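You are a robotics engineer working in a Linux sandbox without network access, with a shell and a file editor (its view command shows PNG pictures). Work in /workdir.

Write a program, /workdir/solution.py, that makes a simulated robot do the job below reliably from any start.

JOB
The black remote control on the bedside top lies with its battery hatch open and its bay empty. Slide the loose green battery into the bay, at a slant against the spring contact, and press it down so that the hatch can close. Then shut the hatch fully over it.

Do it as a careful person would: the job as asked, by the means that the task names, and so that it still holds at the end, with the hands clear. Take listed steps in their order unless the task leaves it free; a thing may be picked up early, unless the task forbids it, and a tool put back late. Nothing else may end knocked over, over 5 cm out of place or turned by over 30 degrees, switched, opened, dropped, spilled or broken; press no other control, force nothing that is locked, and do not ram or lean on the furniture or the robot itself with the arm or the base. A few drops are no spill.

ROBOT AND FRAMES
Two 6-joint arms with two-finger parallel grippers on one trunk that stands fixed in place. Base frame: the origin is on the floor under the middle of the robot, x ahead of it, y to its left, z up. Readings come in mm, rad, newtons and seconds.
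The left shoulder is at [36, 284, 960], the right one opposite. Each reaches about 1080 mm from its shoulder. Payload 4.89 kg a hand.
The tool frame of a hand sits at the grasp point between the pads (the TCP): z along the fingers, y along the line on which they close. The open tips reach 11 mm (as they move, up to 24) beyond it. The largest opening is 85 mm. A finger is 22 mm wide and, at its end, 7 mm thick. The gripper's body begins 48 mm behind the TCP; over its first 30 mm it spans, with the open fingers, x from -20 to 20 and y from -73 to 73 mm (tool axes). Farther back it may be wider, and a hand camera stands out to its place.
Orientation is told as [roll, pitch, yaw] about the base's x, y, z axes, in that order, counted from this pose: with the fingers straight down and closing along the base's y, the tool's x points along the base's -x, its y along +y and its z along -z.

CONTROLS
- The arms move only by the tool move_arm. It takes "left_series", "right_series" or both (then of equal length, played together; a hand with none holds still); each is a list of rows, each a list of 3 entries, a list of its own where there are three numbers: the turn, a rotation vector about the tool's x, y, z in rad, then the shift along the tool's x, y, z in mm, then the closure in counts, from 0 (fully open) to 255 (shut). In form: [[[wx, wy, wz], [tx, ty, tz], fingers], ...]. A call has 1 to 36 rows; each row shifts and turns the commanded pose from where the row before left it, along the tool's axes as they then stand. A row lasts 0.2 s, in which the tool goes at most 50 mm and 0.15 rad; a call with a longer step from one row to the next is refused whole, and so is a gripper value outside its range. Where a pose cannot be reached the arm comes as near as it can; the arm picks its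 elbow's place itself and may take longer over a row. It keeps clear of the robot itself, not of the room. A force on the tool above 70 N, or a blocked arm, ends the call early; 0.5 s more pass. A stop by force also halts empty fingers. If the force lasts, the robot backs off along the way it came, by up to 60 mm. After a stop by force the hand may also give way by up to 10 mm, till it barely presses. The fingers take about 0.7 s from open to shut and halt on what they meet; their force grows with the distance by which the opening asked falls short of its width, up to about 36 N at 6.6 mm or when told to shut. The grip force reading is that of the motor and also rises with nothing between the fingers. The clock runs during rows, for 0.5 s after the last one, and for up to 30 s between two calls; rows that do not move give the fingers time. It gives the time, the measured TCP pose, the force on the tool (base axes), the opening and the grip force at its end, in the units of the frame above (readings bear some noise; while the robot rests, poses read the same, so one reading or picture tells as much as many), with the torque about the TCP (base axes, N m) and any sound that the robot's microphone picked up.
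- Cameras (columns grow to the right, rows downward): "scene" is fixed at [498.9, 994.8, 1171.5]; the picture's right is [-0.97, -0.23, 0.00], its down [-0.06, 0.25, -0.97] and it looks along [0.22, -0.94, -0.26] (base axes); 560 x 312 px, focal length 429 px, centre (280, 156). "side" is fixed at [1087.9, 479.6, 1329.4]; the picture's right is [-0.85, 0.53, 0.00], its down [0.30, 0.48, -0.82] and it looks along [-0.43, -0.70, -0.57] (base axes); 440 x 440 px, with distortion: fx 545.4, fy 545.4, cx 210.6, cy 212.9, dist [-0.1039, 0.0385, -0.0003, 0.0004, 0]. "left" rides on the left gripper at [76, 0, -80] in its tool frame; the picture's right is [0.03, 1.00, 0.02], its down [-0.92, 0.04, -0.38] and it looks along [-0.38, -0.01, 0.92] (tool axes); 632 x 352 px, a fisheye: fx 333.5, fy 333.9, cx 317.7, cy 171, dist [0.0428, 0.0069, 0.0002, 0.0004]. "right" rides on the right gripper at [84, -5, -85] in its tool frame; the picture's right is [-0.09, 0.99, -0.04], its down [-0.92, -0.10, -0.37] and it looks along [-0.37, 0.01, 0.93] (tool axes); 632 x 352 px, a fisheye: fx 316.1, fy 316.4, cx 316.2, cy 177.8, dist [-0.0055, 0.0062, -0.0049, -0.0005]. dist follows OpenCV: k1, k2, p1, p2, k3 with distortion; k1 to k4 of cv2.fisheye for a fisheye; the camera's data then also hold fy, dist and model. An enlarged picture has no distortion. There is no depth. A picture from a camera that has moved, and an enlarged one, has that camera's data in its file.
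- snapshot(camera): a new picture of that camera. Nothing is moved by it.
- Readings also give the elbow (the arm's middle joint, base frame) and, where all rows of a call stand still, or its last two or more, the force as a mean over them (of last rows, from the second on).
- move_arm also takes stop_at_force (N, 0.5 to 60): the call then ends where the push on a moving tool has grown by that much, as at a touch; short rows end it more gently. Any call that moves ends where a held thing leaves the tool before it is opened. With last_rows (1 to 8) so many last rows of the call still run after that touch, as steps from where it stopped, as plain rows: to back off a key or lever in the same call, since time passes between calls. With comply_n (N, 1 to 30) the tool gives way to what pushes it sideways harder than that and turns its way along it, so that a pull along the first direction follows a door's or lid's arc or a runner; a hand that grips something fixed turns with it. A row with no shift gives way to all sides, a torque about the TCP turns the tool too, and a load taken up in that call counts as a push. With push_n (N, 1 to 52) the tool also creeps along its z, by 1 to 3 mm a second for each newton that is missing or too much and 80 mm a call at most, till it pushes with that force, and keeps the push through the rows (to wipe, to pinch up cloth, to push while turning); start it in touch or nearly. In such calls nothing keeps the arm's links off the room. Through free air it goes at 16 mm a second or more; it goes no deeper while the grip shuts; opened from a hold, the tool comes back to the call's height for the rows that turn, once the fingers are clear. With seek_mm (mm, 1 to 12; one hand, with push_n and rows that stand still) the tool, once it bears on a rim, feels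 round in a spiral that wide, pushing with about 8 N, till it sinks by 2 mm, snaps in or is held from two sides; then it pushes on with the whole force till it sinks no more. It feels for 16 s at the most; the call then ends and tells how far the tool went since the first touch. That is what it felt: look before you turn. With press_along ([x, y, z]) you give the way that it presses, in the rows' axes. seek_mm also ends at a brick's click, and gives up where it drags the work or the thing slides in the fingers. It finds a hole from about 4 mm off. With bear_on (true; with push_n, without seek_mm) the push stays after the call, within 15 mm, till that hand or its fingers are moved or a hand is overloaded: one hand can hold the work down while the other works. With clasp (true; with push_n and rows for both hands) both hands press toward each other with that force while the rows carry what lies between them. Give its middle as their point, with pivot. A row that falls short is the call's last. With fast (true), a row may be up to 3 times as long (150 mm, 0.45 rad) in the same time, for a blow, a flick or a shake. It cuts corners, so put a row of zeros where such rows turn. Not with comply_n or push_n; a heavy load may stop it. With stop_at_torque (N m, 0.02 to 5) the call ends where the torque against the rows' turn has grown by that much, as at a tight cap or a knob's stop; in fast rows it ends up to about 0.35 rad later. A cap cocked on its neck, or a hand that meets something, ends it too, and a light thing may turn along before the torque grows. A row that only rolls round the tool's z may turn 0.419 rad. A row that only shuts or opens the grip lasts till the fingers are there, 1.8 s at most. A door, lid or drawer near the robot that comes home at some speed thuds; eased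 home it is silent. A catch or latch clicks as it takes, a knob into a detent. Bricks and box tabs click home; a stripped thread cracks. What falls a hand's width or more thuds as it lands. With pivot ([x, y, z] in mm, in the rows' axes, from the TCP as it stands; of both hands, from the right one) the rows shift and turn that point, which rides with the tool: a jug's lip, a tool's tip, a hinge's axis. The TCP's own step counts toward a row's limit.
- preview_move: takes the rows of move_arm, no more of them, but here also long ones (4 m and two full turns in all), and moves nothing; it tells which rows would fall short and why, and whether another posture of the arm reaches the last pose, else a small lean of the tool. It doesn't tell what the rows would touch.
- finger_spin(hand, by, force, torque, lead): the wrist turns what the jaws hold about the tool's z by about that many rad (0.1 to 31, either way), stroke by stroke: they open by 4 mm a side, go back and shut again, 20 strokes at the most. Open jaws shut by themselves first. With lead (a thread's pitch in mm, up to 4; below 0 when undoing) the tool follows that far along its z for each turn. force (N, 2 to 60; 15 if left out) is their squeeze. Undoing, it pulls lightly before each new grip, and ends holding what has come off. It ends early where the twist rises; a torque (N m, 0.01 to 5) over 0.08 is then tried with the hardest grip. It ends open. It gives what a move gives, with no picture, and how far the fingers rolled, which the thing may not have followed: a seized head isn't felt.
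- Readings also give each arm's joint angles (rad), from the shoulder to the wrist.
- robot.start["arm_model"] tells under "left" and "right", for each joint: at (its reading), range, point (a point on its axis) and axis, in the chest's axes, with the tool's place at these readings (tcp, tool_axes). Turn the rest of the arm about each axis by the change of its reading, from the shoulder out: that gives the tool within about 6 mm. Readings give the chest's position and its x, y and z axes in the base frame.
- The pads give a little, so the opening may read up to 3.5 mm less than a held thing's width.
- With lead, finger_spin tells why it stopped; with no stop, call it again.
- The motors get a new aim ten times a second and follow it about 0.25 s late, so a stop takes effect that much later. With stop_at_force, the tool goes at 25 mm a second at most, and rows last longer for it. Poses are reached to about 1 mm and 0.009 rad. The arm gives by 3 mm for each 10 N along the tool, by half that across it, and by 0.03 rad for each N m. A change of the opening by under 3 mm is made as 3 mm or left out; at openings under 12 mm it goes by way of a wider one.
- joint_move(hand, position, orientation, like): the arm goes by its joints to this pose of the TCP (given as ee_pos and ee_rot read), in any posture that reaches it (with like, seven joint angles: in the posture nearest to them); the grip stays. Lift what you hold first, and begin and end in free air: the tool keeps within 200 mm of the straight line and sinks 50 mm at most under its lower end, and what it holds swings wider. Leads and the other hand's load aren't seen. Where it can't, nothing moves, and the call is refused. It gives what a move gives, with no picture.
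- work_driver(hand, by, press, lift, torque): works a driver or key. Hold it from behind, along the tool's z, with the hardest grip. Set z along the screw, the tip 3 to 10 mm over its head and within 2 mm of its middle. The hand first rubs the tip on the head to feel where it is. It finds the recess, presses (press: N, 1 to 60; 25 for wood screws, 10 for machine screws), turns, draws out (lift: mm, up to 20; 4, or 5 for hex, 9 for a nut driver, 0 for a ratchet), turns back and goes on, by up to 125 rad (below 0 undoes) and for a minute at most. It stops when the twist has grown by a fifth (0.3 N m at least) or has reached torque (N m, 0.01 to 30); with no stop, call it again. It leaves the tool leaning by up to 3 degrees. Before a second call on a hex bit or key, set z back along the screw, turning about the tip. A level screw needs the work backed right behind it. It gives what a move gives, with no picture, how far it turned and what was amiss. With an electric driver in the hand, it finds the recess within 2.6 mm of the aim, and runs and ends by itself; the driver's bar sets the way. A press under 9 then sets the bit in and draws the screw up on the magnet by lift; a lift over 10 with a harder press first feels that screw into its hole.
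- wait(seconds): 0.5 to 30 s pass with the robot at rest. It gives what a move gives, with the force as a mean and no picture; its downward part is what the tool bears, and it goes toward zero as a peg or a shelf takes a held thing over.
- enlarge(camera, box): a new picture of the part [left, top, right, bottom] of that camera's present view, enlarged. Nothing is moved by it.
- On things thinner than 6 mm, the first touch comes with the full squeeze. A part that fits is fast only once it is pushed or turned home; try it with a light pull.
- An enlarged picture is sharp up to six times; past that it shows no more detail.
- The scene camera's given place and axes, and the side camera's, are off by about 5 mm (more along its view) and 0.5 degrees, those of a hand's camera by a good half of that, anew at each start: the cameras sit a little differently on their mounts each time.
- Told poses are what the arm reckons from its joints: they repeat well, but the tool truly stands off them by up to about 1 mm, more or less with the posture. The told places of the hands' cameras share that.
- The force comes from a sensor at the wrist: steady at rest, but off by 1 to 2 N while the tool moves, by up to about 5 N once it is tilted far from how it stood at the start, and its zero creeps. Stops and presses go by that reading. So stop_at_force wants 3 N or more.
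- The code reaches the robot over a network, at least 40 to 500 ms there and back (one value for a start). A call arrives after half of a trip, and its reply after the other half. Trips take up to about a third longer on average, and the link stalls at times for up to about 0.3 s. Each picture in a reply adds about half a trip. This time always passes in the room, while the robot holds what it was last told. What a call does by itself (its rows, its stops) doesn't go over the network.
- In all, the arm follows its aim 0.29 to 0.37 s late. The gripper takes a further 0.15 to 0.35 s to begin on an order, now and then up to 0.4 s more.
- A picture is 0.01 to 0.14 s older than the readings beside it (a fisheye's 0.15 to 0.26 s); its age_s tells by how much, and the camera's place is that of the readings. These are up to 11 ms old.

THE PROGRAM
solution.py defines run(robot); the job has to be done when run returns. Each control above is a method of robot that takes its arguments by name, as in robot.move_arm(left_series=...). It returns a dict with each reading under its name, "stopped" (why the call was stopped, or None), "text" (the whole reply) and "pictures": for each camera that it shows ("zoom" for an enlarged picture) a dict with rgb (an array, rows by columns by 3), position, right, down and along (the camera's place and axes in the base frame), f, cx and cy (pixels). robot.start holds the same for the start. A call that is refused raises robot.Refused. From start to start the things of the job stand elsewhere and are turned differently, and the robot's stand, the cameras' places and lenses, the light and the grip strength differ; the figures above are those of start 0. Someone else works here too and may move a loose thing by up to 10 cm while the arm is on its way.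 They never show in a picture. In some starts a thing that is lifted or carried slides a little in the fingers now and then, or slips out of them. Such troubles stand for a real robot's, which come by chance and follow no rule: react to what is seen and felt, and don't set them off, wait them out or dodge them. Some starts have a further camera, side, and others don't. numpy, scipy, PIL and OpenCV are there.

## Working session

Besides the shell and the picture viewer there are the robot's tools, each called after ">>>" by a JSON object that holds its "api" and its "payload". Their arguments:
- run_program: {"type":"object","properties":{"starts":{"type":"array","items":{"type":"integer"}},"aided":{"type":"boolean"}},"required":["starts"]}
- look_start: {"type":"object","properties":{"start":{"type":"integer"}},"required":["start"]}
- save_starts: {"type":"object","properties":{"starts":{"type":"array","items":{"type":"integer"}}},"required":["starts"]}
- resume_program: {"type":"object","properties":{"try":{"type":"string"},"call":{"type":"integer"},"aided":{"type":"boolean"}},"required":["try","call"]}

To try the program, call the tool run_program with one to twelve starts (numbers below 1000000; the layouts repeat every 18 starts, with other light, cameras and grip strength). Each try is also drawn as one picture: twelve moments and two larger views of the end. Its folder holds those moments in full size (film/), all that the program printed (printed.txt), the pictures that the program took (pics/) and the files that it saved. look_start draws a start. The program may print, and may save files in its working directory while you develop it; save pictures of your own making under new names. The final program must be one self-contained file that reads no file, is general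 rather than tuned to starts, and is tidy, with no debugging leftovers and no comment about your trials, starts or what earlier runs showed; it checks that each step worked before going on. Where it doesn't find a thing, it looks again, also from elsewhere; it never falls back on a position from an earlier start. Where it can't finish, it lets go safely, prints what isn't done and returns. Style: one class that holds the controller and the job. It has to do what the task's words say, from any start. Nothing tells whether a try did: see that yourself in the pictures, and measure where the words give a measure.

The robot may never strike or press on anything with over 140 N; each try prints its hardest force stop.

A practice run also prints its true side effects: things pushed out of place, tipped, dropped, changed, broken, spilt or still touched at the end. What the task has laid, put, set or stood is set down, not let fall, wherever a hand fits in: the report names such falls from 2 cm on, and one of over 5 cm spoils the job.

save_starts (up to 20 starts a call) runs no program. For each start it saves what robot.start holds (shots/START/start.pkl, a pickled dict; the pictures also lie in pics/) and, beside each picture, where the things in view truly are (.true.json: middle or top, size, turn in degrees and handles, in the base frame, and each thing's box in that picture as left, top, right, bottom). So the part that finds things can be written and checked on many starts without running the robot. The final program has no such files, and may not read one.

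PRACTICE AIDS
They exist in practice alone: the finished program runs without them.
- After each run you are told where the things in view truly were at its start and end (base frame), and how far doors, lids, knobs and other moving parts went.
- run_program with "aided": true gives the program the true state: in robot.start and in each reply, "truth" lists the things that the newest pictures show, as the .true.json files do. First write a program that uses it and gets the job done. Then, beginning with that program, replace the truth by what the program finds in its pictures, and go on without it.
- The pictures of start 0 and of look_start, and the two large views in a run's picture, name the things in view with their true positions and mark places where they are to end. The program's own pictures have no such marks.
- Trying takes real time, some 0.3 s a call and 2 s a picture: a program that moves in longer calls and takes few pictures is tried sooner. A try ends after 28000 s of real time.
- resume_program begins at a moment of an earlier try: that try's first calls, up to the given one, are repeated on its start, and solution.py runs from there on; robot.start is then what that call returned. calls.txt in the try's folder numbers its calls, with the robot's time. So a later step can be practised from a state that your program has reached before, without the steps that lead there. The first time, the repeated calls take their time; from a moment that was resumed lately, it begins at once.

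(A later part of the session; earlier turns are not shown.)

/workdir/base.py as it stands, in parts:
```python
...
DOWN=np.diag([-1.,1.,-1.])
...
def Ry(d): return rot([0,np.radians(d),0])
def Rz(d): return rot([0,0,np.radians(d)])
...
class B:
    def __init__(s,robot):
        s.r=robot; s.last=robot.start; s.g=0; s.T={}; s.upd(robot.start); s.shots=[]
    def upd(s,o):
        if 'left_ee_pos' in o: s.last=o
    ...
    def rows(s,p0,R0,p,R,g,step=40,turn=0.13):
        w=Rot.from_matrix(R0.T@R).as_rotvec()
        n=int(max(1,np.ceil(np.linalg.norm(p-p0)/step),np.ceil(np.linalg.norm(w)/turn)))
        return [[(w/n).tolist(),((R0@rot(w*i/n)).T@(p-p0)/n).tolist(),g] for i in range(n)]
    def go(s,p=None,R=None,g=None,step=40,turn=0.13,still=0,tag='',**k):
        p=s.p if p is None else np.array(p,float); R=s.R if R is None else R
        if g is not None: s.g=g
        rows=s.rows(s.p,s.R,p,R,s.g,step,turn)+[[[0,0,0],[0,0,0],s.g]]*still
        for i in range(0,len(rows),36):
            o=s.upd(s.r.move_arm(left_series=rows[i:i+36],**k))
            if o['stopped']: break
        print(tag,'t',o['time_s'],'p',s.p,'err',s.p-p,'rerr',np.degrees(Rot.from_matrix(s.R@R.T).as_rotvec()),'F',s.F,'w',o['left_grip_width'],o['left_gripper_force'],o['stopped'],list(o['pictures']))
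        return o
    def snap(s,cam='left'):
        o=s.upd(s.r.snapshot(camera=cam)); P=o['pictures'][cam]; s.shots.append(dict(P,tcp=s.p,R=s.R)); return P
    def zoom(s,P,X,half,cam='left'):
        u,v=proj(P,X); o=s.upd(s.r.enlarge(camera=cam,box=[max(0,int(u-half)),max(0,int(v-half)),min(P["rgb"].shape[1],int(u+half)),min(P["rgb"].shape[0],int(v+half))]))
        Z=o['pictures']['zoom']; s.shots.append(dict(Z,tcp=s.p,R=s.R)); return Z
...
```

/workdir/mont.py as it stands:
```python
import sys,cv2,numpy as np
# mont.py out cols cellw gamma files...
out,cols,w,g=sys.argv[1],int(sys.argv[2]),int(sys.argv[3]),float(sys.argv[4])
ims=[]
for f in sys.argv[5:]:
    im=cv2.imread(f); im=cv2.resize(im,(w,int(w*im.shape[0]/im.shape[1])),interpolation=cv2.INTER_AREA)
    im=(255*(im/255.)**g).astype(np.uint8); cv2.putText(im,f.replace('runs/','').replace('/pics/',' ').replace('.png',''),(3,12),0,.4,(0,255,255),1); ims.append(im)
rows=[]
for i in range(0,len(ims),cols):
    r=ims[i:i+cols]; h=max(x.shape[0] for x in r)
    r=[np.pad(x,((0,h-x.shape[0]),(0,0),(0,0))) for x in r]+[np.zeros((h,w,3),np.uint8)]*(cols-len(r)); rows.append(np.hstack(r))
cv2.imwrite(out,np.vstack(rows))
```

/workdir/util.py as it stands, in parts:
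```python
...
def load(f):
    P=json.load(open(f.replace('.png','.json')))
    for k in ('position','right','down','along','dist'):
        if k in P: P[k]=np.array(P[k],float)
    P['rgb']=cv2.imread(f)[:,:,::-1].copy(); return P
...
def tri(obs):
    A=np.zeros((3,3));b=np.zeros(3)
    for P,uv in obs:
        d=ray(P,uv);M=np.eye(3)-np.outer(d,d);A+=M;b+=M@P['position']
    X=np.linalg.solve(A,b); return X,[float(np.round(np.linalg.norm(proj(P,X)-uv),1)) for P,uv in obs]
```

>>> {"api": "run_program", "payload": {"starts": [1], "aided": true}}

```text
start 1: the program ran to its end; ended at 43 s after 35 calls; force stops 0; side effects: none; picture: runs/005_start1/film.png
truly, at the start (base frame, mm): rechargeable battery middle [720.0, 184.0, 701.0], turned 115.0 degrees; remote control battery bay top [811.0, 61.0, 697.0], turned -9.0 degrees; remote control battery hatch middle [817.0, 103.0, 752.0], turned to 110.0 degrees (shut 0.0, open 110.0); narrow wardrobe door middle [699.0, -410.0, 1172.0], turned to 0.0 degrees (shut 0.0, open 88.0); remote control power key middle [823.0, 141.0, 719.0], slid to -0.0 (shut 0.0, open 2.0); remote control minus key middle [807.0, 116.0, 719.0], slid to -0.0 (shut 0.0, open 2.0); remote control middle [818.0, 108.0, 705.0], turned -9.0 degrees; remote control plus key middle [831.0, 112.0, 719.0], slid to -0.0 (shut 0.0, open 2.0); remote control spring contact middle [815.0, 88.0, 706.0], slid to -0.0 (shut 0.0, open 3.0)
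truly, at the end (base frame, mm): rechargeable battery middle [812.0, 63.0, 711.0], turned -9.0 degrees; remote control battery bay top [812.0, 65.0, 697.0], turned -9.0 degrees; remote control battery hatch middle [819.0, 106.0, 752.0], turned to 110.0 degrees (shut 0.0, open 110.0); remote control spring contact middle [816.0, 91.0, 706.0], slid to -0.0 (shut 0.0, open 3.0); remote control minus key middle [809.0, 119.0, 719.0], slid to -0.0 (shut 0.0, open 2.0); remote control plus key middle [832.0, 116.0, 719.0], slid to -0.0 (shut 0.0, open 2.0); remote control middle [819.0, 112.0, 705.0], turned -9.0 degrees; remote control power key middle [825.0, 145.0, 719.0], slid to -0.0 (shut 0.0, open 2.0); toilet roll middle [996.0, 51.0, 743.0], turned 112.0 degrees; right bedside drawer middle [822.0, 42.0, 580.0], slid to 0.0 (shut 0.0, open 299.0); narrow wardrobe door middle [699.0, -410.0, 1172.0], turned to 0.0 degrees (shut 0.0, open 88.0)
truly, parts that move: remote control battery hatch turns from 0 (shut) to 110 (open) degrees: 110 at the start, 110 to 110 on the way, 110 at the end; narrow wardrobe door turns from 0 (shut) to 88 (open) degrees: 0 at the start, 0 to 0 on the way, 0 at the end; remote control power key slides from 0 (shut) to 2 (open) mm: -0 at the start, -0 to -0 on the way, -0 at the end; remote control minus key slides from 0 (shut) to 2 (open) mm: -0 at the start, -0 to -0 on the way, -0 at the end; remote control plus key slides from 0 (shut) to 2 (open) mm: -0 at the start, -0 to -0 on the way, -0 at the end; remote control spring contact slides from 0 (shut) to 3 (open) mm: -0 at the start, -0 to -0 on the way, -0 at the end; right bedside drawer slides from 0 (shut) to 299 (open) mm: 0 at the start, 0 to 0 on the way, 0 at the end;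 right bedside door turns from 0 (shut) to 88 (open) degrees: 0 at the start, 0 to 0 on the way, 0 at the end
5.0, 'tilt': 0, 'foot_top_z': [694.0, 708.0]}
 t 11.5 p [741.1 193.9 746. ] err [0.25 0.18 0.  ] rerr [0. 0. 0.] F [0.2 0.  0.1] w 35.5 0.0 None []
 t 12.6 p [739.8 193.1 746.2] err [-1.05 -0.62  0.2 ] rerr [-0.06 -0.28 -0.1 ] F [ 0.4 -0.4 -0.1] w 35.5 0.1 None []
 t 14.6 p [740.8 193.9 721.5] err [-0.05  0.18  0.  ] rerr [ 0.01  0.26 -0.1 ] F [-0.3  0.2  0.1] w 35.5 0.1 None []
grip t 16.2 p [740.8 194.1 721.6] err [0.  0.2 0.1] rerr [0. 0. 0.] F [-0.1  0.2  0.2] w 15.1 40.1 None []
 t 18.3 p [740.8 194.1 811. ] err [ 0.   0.  -0.6] rerr [0. 0. 0.] F [ 0.   0.  -0.6] w 15.1 39.8 None []
    held [-108.56  107.82   96.3 ] 115.0 0 [783.0, 797.0] spring -0.0 bay [811.0, 61.0, 697.0] -9.0 hatch 110.0
[[-0.14 -0.99 -0.06]
 [-0.9   0.15 -0.42]
 [ 0.42  0.   -0.91]]
 t 21.1 p [740.8 193.7 811.2] err [ 0.  -0.4  0.2] rerr [0.52 0.07 0.11] F [ 0.  -0.6 -0.4] w 15.1 40.1 None []
 t 25.2 p [740.8 193.4 811.6] err [ 0.  -0.7  0.6] rerr [-0.23  0.03  0.12] F [-0.2 -0.2 -0.9] w 14.8 39.4 None []
 t 26.9 p [737.4  39.4 795.2] err [-0.2   0.61 -0.13] rerr [ 0.11 -0.17  0.08] F [-0.2  0.1  0.6] w 14.8 40.1 None []
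 t 28.3 p [808.   38.3 771. ] err [ 0.4  -0.49  0.67] rerr [ 0.   -0.11  0.05] F [0.5 0.  0.8] w 14.8 39.9 None []
    above [  0.68 -11.02  48.3 ] -9.0 25 [724.0, 760.0] spring -0.0 bay [811.0, 61.0, 697.0] -9.0 hatch 110.0
down t 32.9 p [808.4  39.2 743.2] err [0.8  0.41 1.87] rerr [ 0.05 -0.17  0.08] F [0.1 0.  1.1] w 14.8 39.9 stopped in row 15 (left hand): the force on the tool changed by as much as was asked; the commanded pose now lies on the row's line, as far along as the tool got []
    down [  0.52 -10.04  21.3 ] -9.0 25 [697.0, 733.0] spring -0.0 bay [811.0, 61.0, 697.0] -9.0 hatch 110.0
 t 35.1 p [808.2  38.9 744.7] err [-0.2 -0.3  0. ] rerr [-0.31  0.52  0.07] F [ 0.2 -0.4  0.1] w 14.8 39.7 None []
slide t 38.8 p [810.4  52.  744.6] err [ 0.08 -0.74 -0.1 ] rerr [ 0.3  -0.05 -0.28] F [ 0.  -0.3 -0.2] w 14.8 39.6 None []
    slid [ 0.53  3.12 22.3 ] -9.0 25 [698.0, 734.0] spring -0.0 bay [812.0, 65.0, 697.0] -9.0 hatch 110.0
open t 40.9 p [810.4  51.9 744.7] err [ 0.  -0.1  0.1] rerr [0. 0. 0.] F [-0.1 -0.1  0.3] w 21.6 0.1 None []
    open [ 0.69  2.13 17.3 ] -9.0 16 [697.0, 725.0] spring -0.0 bay [812.0, 65.0, 697.0] -9.0 hatch 110.0
 t 42.6 p [810.   52.8 774.8] err [-0.4  0.9  0.1] rerr [-0.02 -0.1   0.05] F [-0.2 -0.2  0.6] w 21.6 0.0 None []
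    up [ 0.69  2.13 17.3 ] -9.0 16 [697.0, 725.0] spring -0.0 bay [812.0, 65.0, 697.0] -9.0 hatch 110.0
```

```bash
cd /workdir; python3 mont.py pics/m.png 4 470 0.6 runs/005_start1/pics/*zoom.png $(ls runs/005_start1/pics/*left.png | tail -3 | head -1); tail -3 runs/005_start1/calls.txt
```

```text
33 42.6 s move_arm
34 42.8 s snapshot
35 43.2 s enlarge
```

View /workdir/pics/m.png

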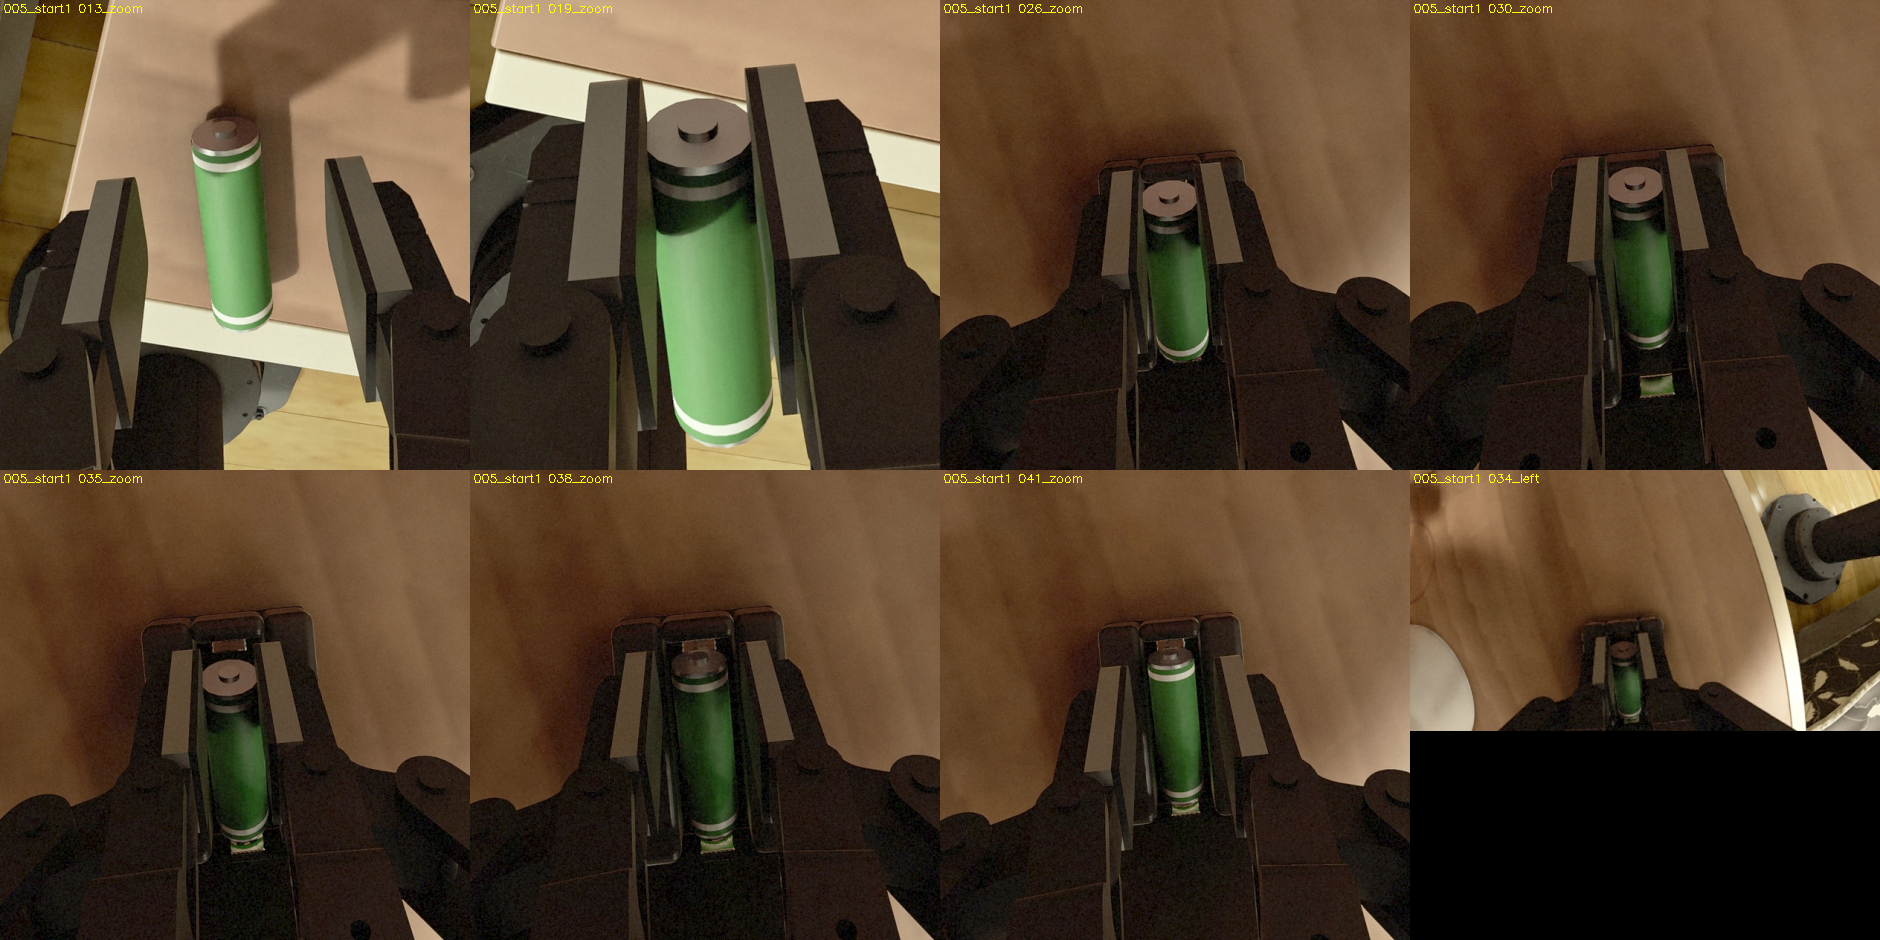

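```bash
cd /workdir; cat > e4.py <<'E'
def run(robot):
    b=B(robot); b.g=190; b.snap()
    bay=np.array(b.T['battery bay']['top']); Rr=Rz(-8.7); o=bay-[0,0,3.3]
    def st(tag):
        P=b.snap(); t=b.T['rechargeable battery']; print('   ',tag,'tip',Rr.T@(b.p+24*b.R[:,2]-o),'F',Rr.T@b.F,'bat',Rr.T@(np.array(t['centre'])-o),t['yaw'],t['tilt'],'spring',b.T['spring contact']['now'],'bay',b.T['battery bay']['top'],b.T['battery bay']['yaw'],'hatch',b.T['battery hatch']['now'],[l for l in b.last['text'].split('\n') if 'sound' in l or 'click' in l]); return P
    R=Rr@Rz(90)@DOWN
    def tip(q,R): return o+Rr@q-24*R[:,2]
    b.go(tip([0,-14,40],R),R,g=255)
    P=st('above')
    b.go(tip([0,-14,25],R),R,step=1,stop_at_force=3,still=2); st('touch')
    for z in (28,26,24,22,20,18,16,14):
        r=b.go(tip([0,-14,z],R),R,step=1,still=2); print([l for l in r['text'].split('\n') if not l.startswith(('left','right','chest','time'))]); P=st(z)
    b.go(tip([0,-14,45],R),R,g=150)
    P=st('up'); b.zoom(P,bay+[0,0,15],130)
    pickle.dump(b.shots,open('shots.pkl','wb'))
E
cat base.py e4.py > solution.py
```

```text
(no output)
```

>>> {"api": "resume_program", "payload": {"try": "005_start1", "call": 35, "aided": true}}

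```text
start 1: the program ran to its end; ended at 80 s after 24 calls; force stops 1, the hardest at 72 N; side effects: remote is still touched; picture: runs/006_start1/film.png
truly, at the start (base frame, mm): rechargeable battery middle [720.0, 184.0, 701.0], turned 115.0 degrees; remote control battery bay top [811.0, 61.0, 697.0], turned -9.0 degrees; remote control battery hatch middle [817.0, 103.0, 752.0], turned to 110.0 degrees (shut 0.0, open 110.0); narrow wardrobe door middle [699.0, -410.0, 1172.0], turned to 0.0 degrees (shut 0.0, open 88.0); remote control power key middle [823.0, 141.0, 719.0], slid to -0.0 (shut 0.0, open 2.0); remote control minus key middle [807.0, 116.0, 719.0], slid to -0.0 (shut 0.0, open 2.0); remote control middle [818.0, 108.0, 705.0], turned -9.0 degrees; remote control plus key middle [831.0, 112.0, 719.0], slid to -0.0 (shut 0.0, open 2.0); remote control spring contact middle [815.0, 88.0, 706.0], slid to -0.0 (shut 0.0, open 3.0)
truly, at the end (base frame, mm): rechargeable battery middle [820.0, 60.0, 705.0], turned -8.0 degrees; remote control battery bay top [820.0, 60.0, 697.0], turned -8.0 degrees; remote control battery hatch middle [826.0, 101.0, 752.0], turned to 110.0 degrees (shut 0.0, open 110.0); remote control spring contact middle [824.0, 88.0, 706.0], slid to 1.5 (shut 0.0, open 3.0); remote control minus key middle [816.0, 114.0, 718.0], slid to -0.0 (shut 0.0, open 2.0); remote control plus key middle [839.0, 111.0, 718.0], slid to -0.0 (shut 0.0, open 2.0); remote control middle [827.0, 107.0, 705.0], turned -8.0 degrees; remote control power key middle [831.0, 140.0, 718.0], slid to -0.0 (shut 0.0, open 2.0); right bedside drawer middle [822.0, 42.0, 580.0], slid to 0.0 (shut 0.0, open 299.0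); toilet roll middle [996.0, 51.0, 743.0], turned 112.0 degrees; narrow wardrobe door middle [699.0, -410.0, 1172.0], turned to 0.0 degrees (shut 0.0, open 88.0); right bedside door middle [688.0, 31.0, 312.0], turned to 0.0 degrees (shut 0.0, open 88.0)
truly, parts that move: remote control battery hatch turns from 0 (shut) to 110 (open) degrees: 110 at the start, 110 to 110 on the way, 110 at the end; narrow wardrobe door turns from 0 (shut) to 88 (open) degrees: 0 at the start, 0 to 0 on the way, 0 at the end; remote control power key slides from 0 (shut) to 2 (open) mm: -0 at the start, -0 to -0 on the way, -0 at the end; remote control minus key slides from 0 (shut) to 2 (open) mm: -0 at the start, -0 to -0 on the way, -0 at the end; remote control plus key slides from 0 (shut) to 2 (open) mm: -0 at the start, -0 to -0 on the way, -0 at the end; remote control spring contact slides from 0 (shut) to 3 (open) mm: -0 at the start, -0 to 1.5 on the way, 1.5 at the end; right bedside drawer slides from 0 (shut) to 299 (open) mm: 0 at the start, 0 to 0 on the way, 0 at the end; right bedside door turns from 0 (shut) to 88 (open) degrees: 0 at the start, 0 to 0 on the way, 0 at the end
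0.14 4.3 ] rerr [ 0.28 -0.04  0.06] F [-0.2  2.2 12. ] w 0.0 29.7 None []
[]
    26 tip [  0.69 -13.63  30.3 ] F [-0.53  2.14 12.  ] bat [ 1.44 -2.81 17.3 ] -9.0 16 spring 0.0 bay [812.0, 64.0, 697.0] -9.0 hatch 110.0 []
 t 56.8 p [810.7  51.2 747.7] err [0.82 0.04 6.  ] rerr [-0.23 -0.37  0.12] F [-0.3  3.  22.9] w 0.0 29.5 None []
[]
    24 tip [  0.97 -13.91  30.  ] F [-0.75  2.92 22.9 ] bat [ 1.44 -2.81 17.3 ] -9.0 16 spring 0.0 bay [812.0, 63.0, 697.0] -9.0 hatch 110.0 []
 t 60.3 p [811.   50.9 747.5] err [ 1.12 -0.26  7.8 ] rerr [-0.73 -0.59  0.18] F [-1.9  1.9 37.1] w 0.0 30.2 None []
[]
    22 tip [  1.43 -14.35  29.8 ] F [-2.17  1.59 37.1 ] bat [ 1.59 -3.8  17.3 ] -10.0 16 spring 0.0 bay [813.0, 63.0, 697.0] -9.0 hatch 110.0 []
 t 63.9 p [811.8  50.4 747.4] err [ 1.92 -0.76  9.7 ] rerr [-0.3  -0.07 -0.17] F [-2.3  2.5 51.7] w 0.0 29.9 None []
[]
    20 tip [  2.06 -14.58  29.7 ] F [-2.65  2.12 51.7 ] bat [ 2.58 -3.65 17.3 ] -10.0 16 spring 0.1 bay [813.0, 63.0, 697.0] -9.0 hatch 110.0 []
 t 67.3 p [811.5  50.5 747.8] err [ 1.62 -0.66 12.1 ] rerr [-0.78 -0.52 -0.11] F [-0.4  1.8  8.2] w 0.0 30.5 stopped in row 12 (left hand): the force on the tool passed its limit at 72 N (the readings are from after the stop); the commanded pose is now the measured one []
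['stops so far: 1, the hardest at 72 N', 'stopped in row 12 (left hand): the force on the tool passed its limit at 72 N (the readings are from after the stop); the commanded pose is now the measured one']
    18 tip [  1.96 -14.7   30.1 ] F [-0.67  1.72  8.2 ] bat [ 2.58 -3.65 17.3 ] -10.0 16 spring 0.1 bay [813.0, 62.0, 697.0] -9.0 hatch 110.0 []
 t 71.9 p [813.4  50.1 747.5] err [ 3.52 -1.06 13.8 ] rerr [-0.49 -0.56  0.  ] F [-1.9  1.4 27.2] w 0.0 29.8 None []
['stops so far: 1, the hardest at 72 N']
    16 tip [  3.9  -14.68  29.8 ] F [-2.09  1.1  27.2 ] bat [ 3.72 -4.49 17.3 ] -10.0 16 spring 0.2 bay [813.0, 62.0, 697.0] -9.0 hatch 110.0 []
 t 76.9 p [813.   49.9 747.1] err [ 3.12 -1.26 15.4 ] rerr [-0.83 -0.51  0.12] F [-2.7  2.4 51.2] w 0.0 30.5 None []
['stops so far: 1, the hardest at 72 N']
    14 tip [  3.54 -15.09  29.4 ] F [-3.03  1.96 51.2 ] bat [ 3.72 -4.49 17.3 ] -9.0 15 spring 0.3 bay [814.0, 62.0, 697.0] -8.0 hatch 110.0 []
 t 79.0 p [806.4  51.8 738. ] err [ -3.48   0.64 -24.7 ] rerr [1.21 0.74 0.13] F [-0.4  0.6  9.5] w 35.2 1.3 None []
    up tip [ -3.92 -13.44  20.31] F [-0.49  0.53  9.5 ] bat [ 8.66 -3.73 11.3 ] -8.0 3 spring 1.5 bay [820.0, 60.0, 697.0] -8.0 hatch 110.0 []
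```

```bash
cd /workdir; grep -v "^ t " runs/006*/printed.txt
```

```text
    above tip [  0.17 -13.96  40.1 ] F [ 0.07  0.21 -0.1 ] bat [ 0.3  -1.98 17.3 ] -9.0 16 spring -0.0 bay [812.0, 65.0, 697.0] -9.0 hatch 110.0 []
    touch tip [  0.43 -13.96  30.8 ] F [-0.09  0.59  1.4 ] bat [ 0.3  -1.98 17.3 ] -9.0 16 spring -0.0 bay [812.0, 65.0, 697.0] -9.0 hatch 110.0 []
[]
    28 tip [  0.59 -13.82  30.6 ] F [-0.52  1.44  7.6 ] bat [ 0.3  -1.98 17.3 ] -9.0 16 spring 0.0 bay [812.0, 65.0, 697.0] -9.0 hatch 110.0 []
[]
    26 tip [  0.69 -13.63  30.3 ] F [-0.53  2.14 12.  ] bat [ 1.44 -2.81 17.3 ] -9.0 16 spring 0.0 bay [812.0, 64.0, 697.0] -9.0 hatch 110.0 []
[]
    24 tip [  0.97 -13.91  30.  ] F [-0.75  2.92 22.9 ] bat [ 1.44 -2.81 17.3 ] -9.0 16 spring 0.0 bay [812.0, 63.0, 697.0] -9.0 hatch 110.0 []
[]
    22 tip [  1.43 -14.35  29.8 ] F [-2.17  1.59 37.1 ] bat [ 1.59 -3.8  17.3 ] -10.0 16 spring 0.0 bay [813.0, 63.0, 697.0] -9.0 hatch 110.0 []
[]
    20 tip [  2.06 -14.58  29.7 ] F [-2.65  2.12 51.7 ] bat [ 2.58 -3.65 17.3 ] -10.0 16 spring 0.1 bay [813.0, 63.0, 697.0] -9.0 hatch 110.0 []
['stops so far: 1, the hardest at 72 N', 'stopped in row 12 (left hand): the force on the tool passed its limit at 72 N (the readings are from after the stop); the commanded pose is now the measured one']
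    18 tip [  1.96 -14.7   30.1 ] F [-0.67  1.72  8.2 ] bat [ 2.58 -3.65 17.3 ] -10.0 16 spring 0.1 bay [813.0, 62.0, 697.0] -9.0 hatch 110.0 []
['stops so far: 1, the hardest at 72 N']
    16 tip [  3.9  -14.68  29.8 ] F [-2.09  1.1  27.2 ] bat [ 3.72 -4.49 17.3 ] -10.0 16 spring 0.2 bay [813.0, 62.0, 697.0] -9.0 hatch 110.0 []
['stops so far: 1, the hardest at 72 N']
    14 tip [  3.54 -15.09  29.4 ] F [-3.03  1.96 51.2 ] bat [ 3.72 -4.49 17.3 ] -9.0 15 spring 0.3 bay [814.0, 62.0, 697.0] -8.0 hatch 110.0 []
    up tip [ -3.92 -13.44  20.31] F [-0.49  0.53  9.5 ] bat [ 8.66 -3.73 11.3 ] -8.0 3 spring 1.5 bay [820.0, 60.0, 697.0] -8.0 hatch 110.0 []
```

```bash
cd /workdir; python3 - <<'E'
s=open('base.py').read()
s=s.replace("s.shots=[]\n","s.shots=[]; s.cp,s.cR=s.p,s.R\n")
s=s.replace("p=s.p if p is None else np.array(p,float); R=s.R if R is None else R","p=s.cp if p is None else np.array(p,float); R=s.cR if R is None else R")
s=s.replace("rows=s.rows(s.p,s.R,p","rows=s.rows(s.cp,s.cR,p")
s=s.replace("        print(tag,'t',","""        if not o['stopped']: s.cp,s.cR=p,R
        elif "row's line" in o['stopped']:
            d=(p-s.cp)/np.linalg.norm(p-s.cp); s.cp=s.cp+d*(d@(s.p-s.cp))
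        else: s.cp,s.cR=s.p,s.R
        ex=[l for l in o['text'].split('\\n') if not l.startswith(('left','right','chest','time','stop'))]
        if ex: print(ex)
        if tag or o['stopped']: print(tag,'t',""").replace(",o['stopped'],list(o['pictures']))",",(o['stopped'] or '')[:80])")
open('base.py','w').write(s)
E
cat > e5.py <<'E'
def run(robot):
    b=B(robot)
    bay=np.array(b.T['battery bay']['top']); Rr=Rz(-8.7); o=bay-[0,0,3.3]; R=Rr@DOWN
    b.go(o+Rr@[-30,-60,130],R,g=255)
    b.go(o+Rr@[-30,-60,60],R)
    for q in ([55,-70,55],[55,-20,55],[55,30,55],[90,10,45]):
        b.go(o+Rr@q,R,still=1,tag=q)
        P=b.snap(); b.zoom(P,o+Rr@[0,-26,16],45); b.zoom(P,o+Rr@[0,26,16],45)
    pickle.dump(b.shots,open('shots.pkl','wb'))
E
cat base.py e5.py > solution.py
```

```text
(no output)
```

>>> {"api": "run_program", "payload": {"starts": [1], "aided": true}}

```text
start 1: the program ran to its end; ended at 15 s after 18 calls; force stops 0; side effects: none; picture: runs/007_start1/film.png
truly, at the start (base frame, mm): rechargeable battery middle [720.0, 184.0, 701.0], turned 115.0 degrees; remote control battery bay top [811.0, 61.0, 697.0], turned -9.0 degrees; remote control battery hatch middle [817.0, 103.0, 752.0], turned to 110.0 degrees (shut 0.0, open 110.0); narrow wardrobe door middle [699.0, -410.0, 1172.0], turned to 0.0 degrees (shut 0.0, open 88.0); remote control power key middle [823.0, 141.0, 719.0], slid to -0.0 (shut 0.0, open 2.0); remote control minus key middle [807.0, 116.0, 719.0], slid to -0.0 (shut 0.0, open 2.0); remote control middle [818.0, 108.0, 705.0], turned -9.0 degrees; remote control plus key middle [831.0, 112.0, 719.0], slid to -0.0 (shut 0.0, open 2.0); remote control spring contact middle [815.0, 88.0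, 706.0], slid to -0.0 (shut 0.0, open 3.0)
truly, at the end (base frame, mm): rechargeable battery middle [720.0, 184.0, 701.0], turned 115.0 degrees; remote control battery bay top [811.0, 61.0, 697.0], turned -9.0 degrees; remote control battery hatch middle [817.0, 103.0, 752.0], turned to 110.0 degrees (shut 0.0, open 110.0); remote control plus key middle [831.0, 112.0, 719.0], slid to -0.0 (shut 0.0, open 2.0); toilet roll middle [996.0, 51.0, 743.0], turned 112.0 degrees; remote control spring contact middle [815.0, 88.0, 706.0], slid to -0.0 (shut 0.0, open 3.0); remote control middle [818.0, 108.0, 705.0], turned -9.0 degrees; remote control minus key middle [807.0, 116.0, 719.0], slid to -0.0 (shut 0.0, open 2.0); remote control power key middle [823.0, 141.0, 719.0], slid to -0.0 (shut 0.0, open 2.0); right bedside drawer middle [822.0, 42.0, 580.0], slid to 0.0 (shut 0.0, open 299.0); narrow wardrobe door middle [699.0, -410.0, 1172.0], turned to 0.0 degrees (shut 0.0, open 88.0)
truly, parts that move: remote control battery hatch turns from 0 (shut) to 110 (open) degrees: 110 at the start, 110 to 110 on the way, 110 at the end; narrow wardrobe door turns from 0 (shut) to 88 (open) degrees: 0 at the start, 0 to 0 on the way, 0 at the end; remote control power key slides from 0 (shut) to 2 (open) mm: -0 at the start, -0 to -0 on the way, -0 at the end; remote control minus key slides from 0 (shut) to 2 (open) mm: -0 at the start, -0 to -0 on the way, -0 at the end; remote control plus key slides from 0 (shut) to 2 (open) mm: -0 at the start, -0 to -0 on the way, -0 at the end; remote control spring contact slides from 0 (shut) to 3 (open) mm: -0 at the start, -0 to -0 on the way, -0 at the end; right bedside drawer slides from 0 (shut) to 299 (open) mm: 0 at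 the start, 0 to 0 on the way, 0 at the end
[55, -70, 55] t 6.0 p [854.5 -17.  748.5] err [-0.28 -0.49 -0.2 ] rerr [ 0.11 -0.02 -0.18] F [-0.1 -0.2  0. ] w 0.0 31.9 
[55, -20, 55] t 8.6 p [862.2  33.1 748.7] err [-0.14  0.19  0.  ] rerr [ 0.1  -0.13 -0.12] F [-0.3  0.1 -0.3] w 0.0 32.3 
[55, 30, 55] t 11.0 p [869.8  82.3 749.1] err [-0.1  -0.04  0.4 ] rerr [ 0.1  -0.13 -0.18] F [-0.2 -0.4  0. ] w 0.0 32.1 
[90, 10, 45] t 13.5 p [901.3  56.8 738.4] err [-0.18 -0.47 -0.3 ] rerr [ 0.11 -0.02 -0.18] F [-0.1  0.1 -0.1] w 0.0 32.5
```

```bash
cd /workdir; python3 mont.py pics/m.png 3 632 0.5 $(ls runs/007_start1/pics/*zoom.png | sed -n '1p;3p;5p') $(ls runs/007_start1/pics/*zoom.png | sed -n '2p;4p;7p')
```

```text
(no output)
```

View /workdir/pics/m.png

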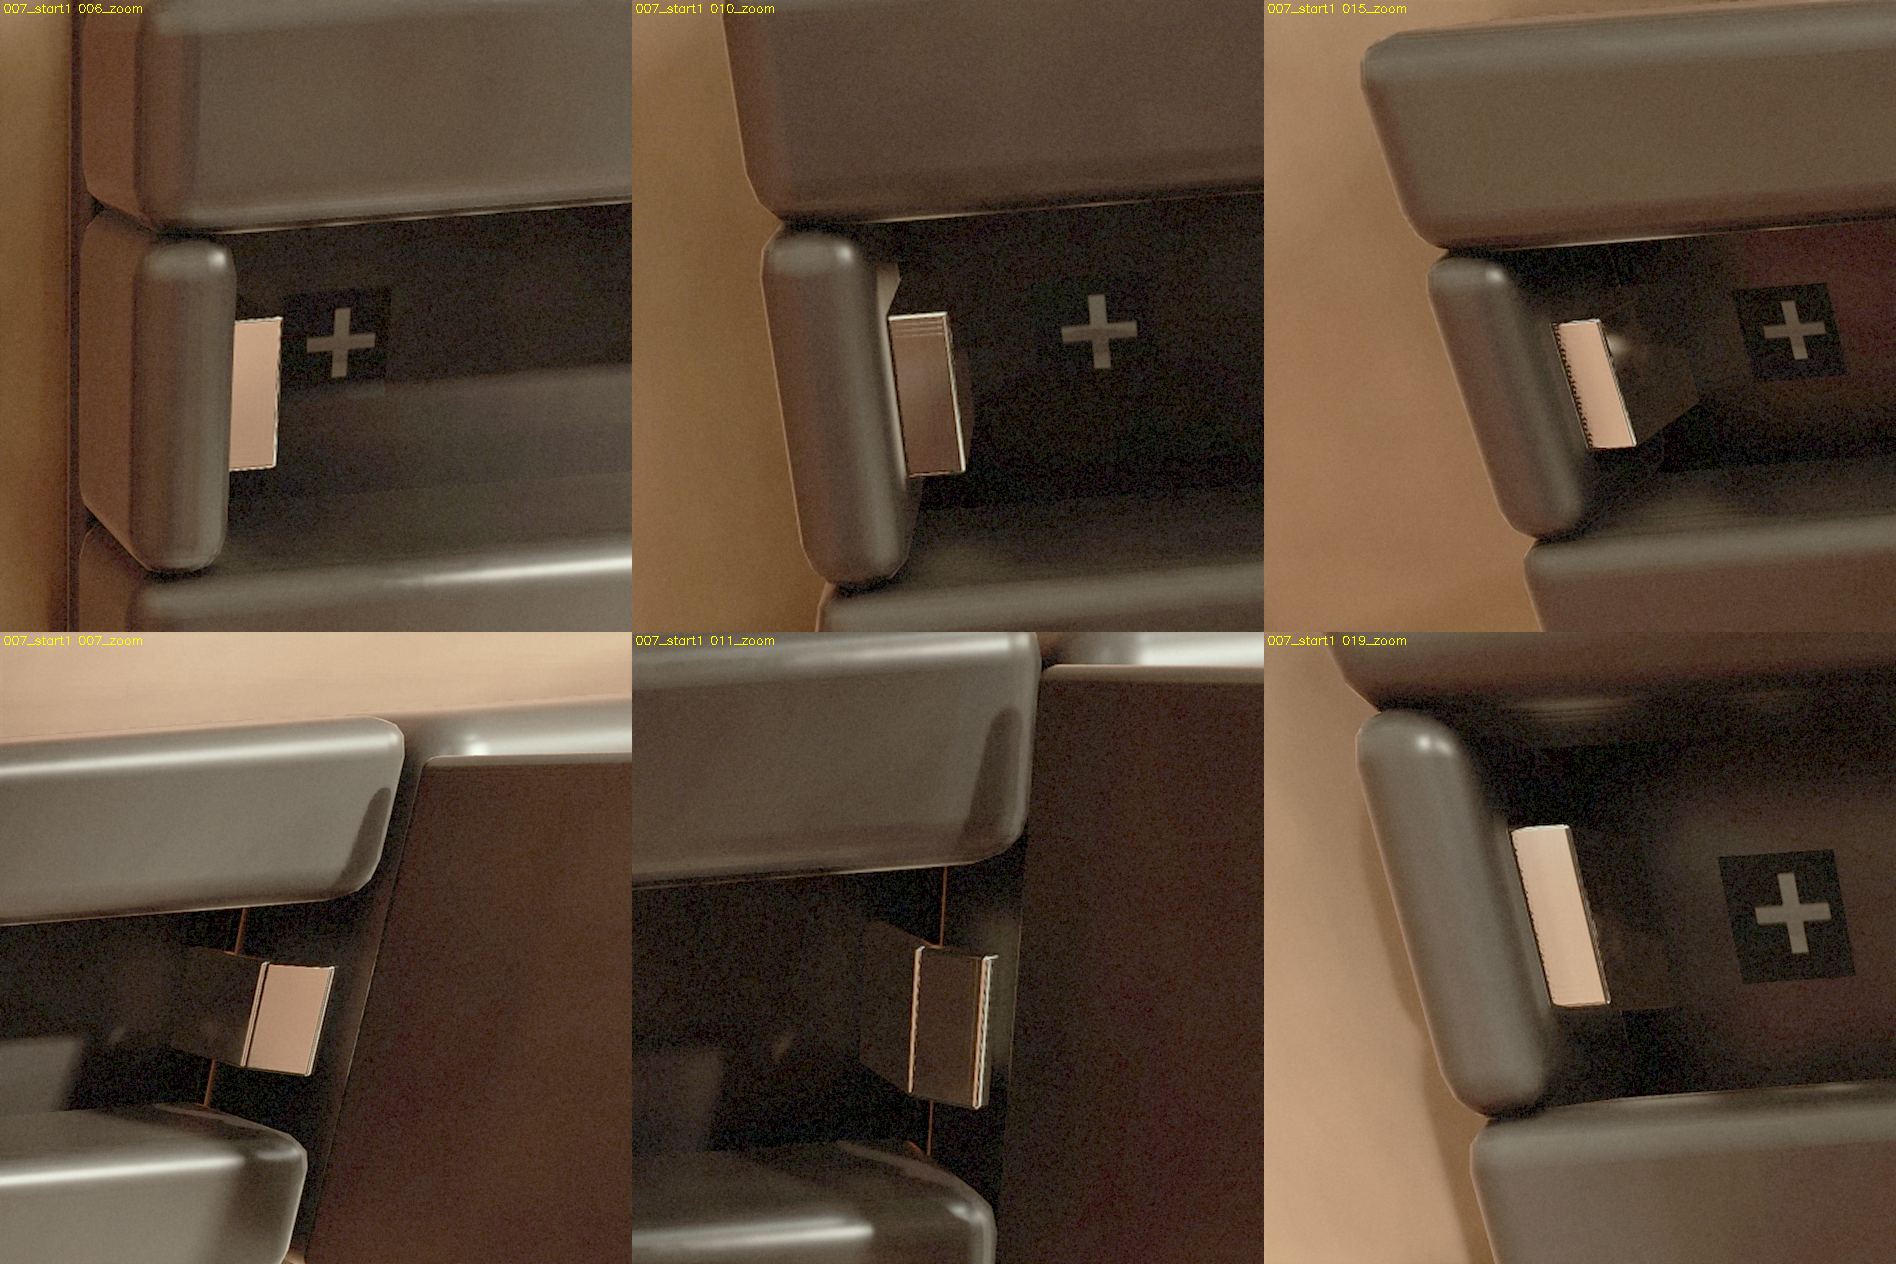

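```bash
cd /workdir; python3 -c "
from util import *
S=pickle.load(open('runs/007_start1/shots.pkl','rb'))
A,A2,Bb,B2,C,D=S[1],S[2],S[4],S[5],S[7],S[10]
R=Rz(-8.7); o=np.array([811,61,693.7])
def t(n,*ob):
    X,e=tri(ob); print(n,R.T@(X-o),e)
t('plus',(A,(341,342)),(Bb,(1099-632,331)),(C,(1795-1264,330)),(D,(1793-1264,913-632)))
t('ramp low -x',(A,(283,317)),(Bb,(947-632,313)),(C,(1601-1264,320)),(D,(1568-1264,825-632)))
t('ramp low +x',(A,(276,467)),(Bb,(966-632,471)),(C,(1637-1264,445)),(D,(1609-1264,1002-632)))
t('ramp top -x',(Bb,(889-632,316)),(C,(1552-1264,324)),(D,(1511-1264,829-632)))
t('ramp top +x',(Bb,(908-632,476)),(C,(1590-1264,448)),(D,(1552-1264,1005-632)))
t('plate bottom +x',(C,(1698-1264,402)),(D,(1674-1264,1005-632)))
t('spring low -x',(A2,(263,962-632)),(B2,(918-632,947-632)))
t('spring low +x',(A2,(241,1066-632)),(B2,(909-632,1092-632)))
t('spring top -x',(A2,(333,967-632)),(B2,(990-632,957-632)))
t('spring top +x',(A2,(309,1076-632)),(B2,(977-632,1108-632)))
"

```

```text
plus [  2.9  -18.46   2.85] [2.0, 3.0, 0.8, 0.2]
ramp low -x [ -1.54 -26.94  16.1 ] [1.9, 2.2, 1.4, 1.2]
ramp low +x [  7.7  -27.    16.17] [3.0, 2.5, 1.3, 1.3]
ramp top -x [ -1.61 -30.33  15.92] [2.0, 1.4, 0.7]
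ramp top +x [  7.63 -30.46  15.91] [0.4, 0.9, 1.0]
plate bottom +x [  7.81 -27.12   3.62] [0.5, 0.8]
spring low -x [-1.32 26.01 13.86] [1.4, 1.9]
spring low +x [ 7.91 25.86 13.95] [1.4, 1.9]
spring top -x [-1.26 28.86 18.72] [1.2, 1.7]
spring top +x [ 7.97 28.43 19.29] [1.7, 2.3]
```

```bash
cd /workdir; cat > e6.py <<'E'
def run(robot):
    b=B(robot); b.g=190; b.snap()
    bay=np.array(b.T['battery bay']['top']); Rr=Rz(-8.7); o=bay-[0,0,3.3]
    def st(tag):
        P=b.snap(); t=b.T['rechargeable battery']; ob=np.array(b.T['battery bay']['top'])-[0,0,3.3]
        print(tag,'tip',Rr.T@(b.p+24*b.R[:,2]-o),'F',Rr.T@b.F,'bat',Rr.T@(np.array(t['centre'])-ob),t['tilt'],'spr',b.T['spring contact']['now'],'bay',Rr.T@(ob-o)); return P
    R=Rr@Rz(90)@DOWN
    def tip(q,R): return o+Rr@q-24*R[:,2]
    b.go(tip([0,-16,40],R),R,g=255)
    b.go(tip([0,-16,31],R),R,step=3)
    b.go(tip([0,-14,24],R),R,step=1,still=2); st('press')
    for y in (-12,-10,-8,-6,-4):
        b.go(tip([0,y,24],R),R,step=1,still=2); st(y)
    b.go(tip([0,-4,45],R),R)
    b.go(g=150)
    P=st('up'); b.zoom(P,bay+[0,0,15],100)
E
cat base.py e6.py > solution.py
```

```text
(no output)
```

>>> {"api": "resume_program", "payload": {"try": "005_start1", "call": 35, "aided": true}}

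```text
start 1: the program ran to its end; ended at 64 s after 19 calls; force stops 0; side effects: none; picture: runs/008_start1/film.png
truly, at the start (base frame, mm): rechargeable battery middle [720.0, 184.0, 701.0], turned 115.0 degrees; remote control battery bay top [811.0, 61.0, 697.0], turned -9.0 degrees; remote control battery hatch middle [817.0, 103.0, 752.0], turned to 110.0 degrees (shut 0.0, open 110.0); narrow wardrobe door middle [699.0, -410.0, 1172.0], turned to 0.0 degrees (shut 0.0, open 88.0); remote control power key middle [823.0, 141.0, 719.0], slid to -0.0 (shut 0.0, open 2.0); remote control minus key middle [807.0, 116.0, 719.0], slid to -0.0 (shut 0.0, open 2.0); remote control middle [818.0, 108.0, 705.0], turned -9.0 degrees; remote control plus key middle [831.0, 112.0, 719.0], slid to -0.0 (shut 0.0, open 2.0); remote control spring contact middle [815.0, 88.0, 706.0], slid to -0.0 (shut 0.0, open 3.0)
truly, at the end (base frame, mm): rechargeable battery middle [813.0, 67.0, 706.0], turned -9.0 degrees; remote control battery bay top [812.0, 67.0, 697.0], turned -9.0 degrees; remote control battery hatch middle [819.0, 108.0, 752.0], turned to 110.0 degrees (shut 0.0, open 110.0); remote control spring contact middle [817.0, 95.0, 706.0], slid to 1.6 (shut 0.0, open 3.0); remote control plus key middle [832.0, 117.0, 719.0], slid to -0.0 (shut 0.0, open 2.0); remote control minus key middle [809.0, 121.0, 719.0], slid to -0.0 (shut 0.0, open 2.0); remote control middle [820.0, 113.0, 705.0], turned -9.0 degrees; remote control power key middle [825.0, 147.0, 719.0], slid to -0.0 (shut 0.0, open 2.0); right bedside drawer middle [822.0, 42.0, 580.0], slid to 0.0 (shut 0.0, open 299.0); toilet roll middle [996.0, 51.0, 743.0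], turned 112.0 degrees; narrow wardrobe door middle [699.0, -410.0, 1172.0], turned to 0.0 degrees (shut 0.0, open 88.0)
truly, parts that move: remote control battery hatch turns from 0 (shut) to 110 (open) degrees: 110 at the start, 110 to 110 on the way, 110 at the end; narrow wardrobe door turns from 0 (shut) to 88 (open) degrees: 0 at the start, 0 to 0 on the way, 0 at the end; remote control power key slides from 0 (shut) to 2 (open) mm: -0 at the start, -0 to -0 on the way, -0 at the end; remote control minus key slides from 0 (shut) to 2 (open) mm: -0 at the start, -0 to -0 on the way, -0 at the end; remote control plus key slides from 0 (shut) to 2 (open) mm: -0 at the start, -0 to -0 on the way, -0 at the end; remote control spring contact slides from 0 (shut) to 3 (open) mm: -0 at the start, -0 to 1.6 on the way, 1.6 at the end; right bedside drawer slides from 0 (shut) to 299 (open) mm: 0 at the start, 0 to 0 on the way, 0 at the end; right bedside door turns from 0 (shut) to 88 (open) degrees: 0 at the start, 0 to 0 on the way, 0 at the end
press tip [  1.23 -15.39  30.2 ] F [ 0.25 -0.97 13.1 ] bat [ 1.14 -0.84 17.3 ] 15 spr 0.6 bay [0. 0. 0.]
-12 tip [  1.05 -14.2   30.2 ] F [ 0.07 -1.81 12.8 ] bat [ 0.99  0.15 17.3 ] 15 spr 1.6 bay [0. 0. 0.]
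-10 tip [  0.38 -10.62  23.  ] F [ 0.03 -0.2   0.3 ] bat [ 0.99  0.15 12.3 ] 5 spr 1.6 bay [-0.3   1.98  0.  ]
-8 tip [ 0.57 -8.57 23.4 ] F [-0.42 -0.57  0.2 ] bat [ 0.99  0.15 12.3 ] 5 spr 1.6 bay [-0.3   1.98  0.  ]
-6 tip [ 0.97 -6.59 23.1 ] F [-0.18 -0.13 -0.1 ] bat [ 0.99  0.15 12.3 ] 5 spr 1.6 bay [-0.3   1.98  0.  ]
-4 tip [ 0.33 -4.36 23.4 ] F [ 0.16 -0.38 -0.5 ] bat [ 0.99  0.15 12.3 ] 5 spr 1.6 bay [-0.3   1.98  0.  ]
up tip [ 0.16 -4.59 44.7 ] F [-0.26  0.37 -0.4 ] bat [ 0.99  0.15 12.3 ] 5 spr 1.6 bay [-0.3   1.98  0.  ]
```

```bash
cd /workdir; tail -1 runs/008_start1/calls.txt; cat > e7.py <<'E'
def run(robot):
    b=B(robot); b.g=150; b.snap()
    bay=np.array(b.T['battery bay']['top']); Rr=Rz(-8.7); o=bay-[0,0,3.3]
    def st(tag):
        P=b.snap(); t=b.T['rechargeable battery']; ob=np.array(b.T['battery bay']['top'])-[0,0,3.3]
        print(tag,'tip',Rr.T@(b.p+24*b.R[:,2]-o),'F',Rr.T@b.F,'bat',Rr.T@(np.array(t['centre'])-ob),t['tilt'],'h',b.T['battery hatch']['now'],'bay',Rr.T@(ob-o)); return P
    R=Rr@Rz(90)@DOWN
    def tip(q,R): return o+Rr@q-24*R[:,2]
    b.go(tip([0,-12,40],R),R,g=255)
    b.go(tip([0,-12,25],R),R,step=3)
    for z in (20,17,14):
        b.go(tip([0,-12,z],R),R,step=1,still=2); st(z)
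    b.go(tip([0,-12,45],R),R)
    R=Rr@Ry(-20)@DOWN
    b.go(tip([-10,-30,60],R),R)
    P=st('up'); b.zoom(P,bay+[0,0,15],100)
    b.go(tip([-80,-30,70],R),R);b.go(tip([-80,85,70],R),R);b.go(tip([0,85,78],R),R)
    for y in (65,55,45,30):
        b.go(tip([0,y,78],R),R,step=3,still=2); st(y)
    for a in (70,50,30,20,10,5,0,-5):
        r=np.radians(a)
        b.go(tip([0,30.3+7-58*np.cos(r),28+58*np.sin(r)],R),R,step=3,still=2); st(a)
    b.go(tip([40,0,80],R),R)
    P=st('up'); b.zoom(P,bay+[0,30,15],130)
E
cat base.py e7.py > solution.py
```

```text
54 63.3 s enlarge
```

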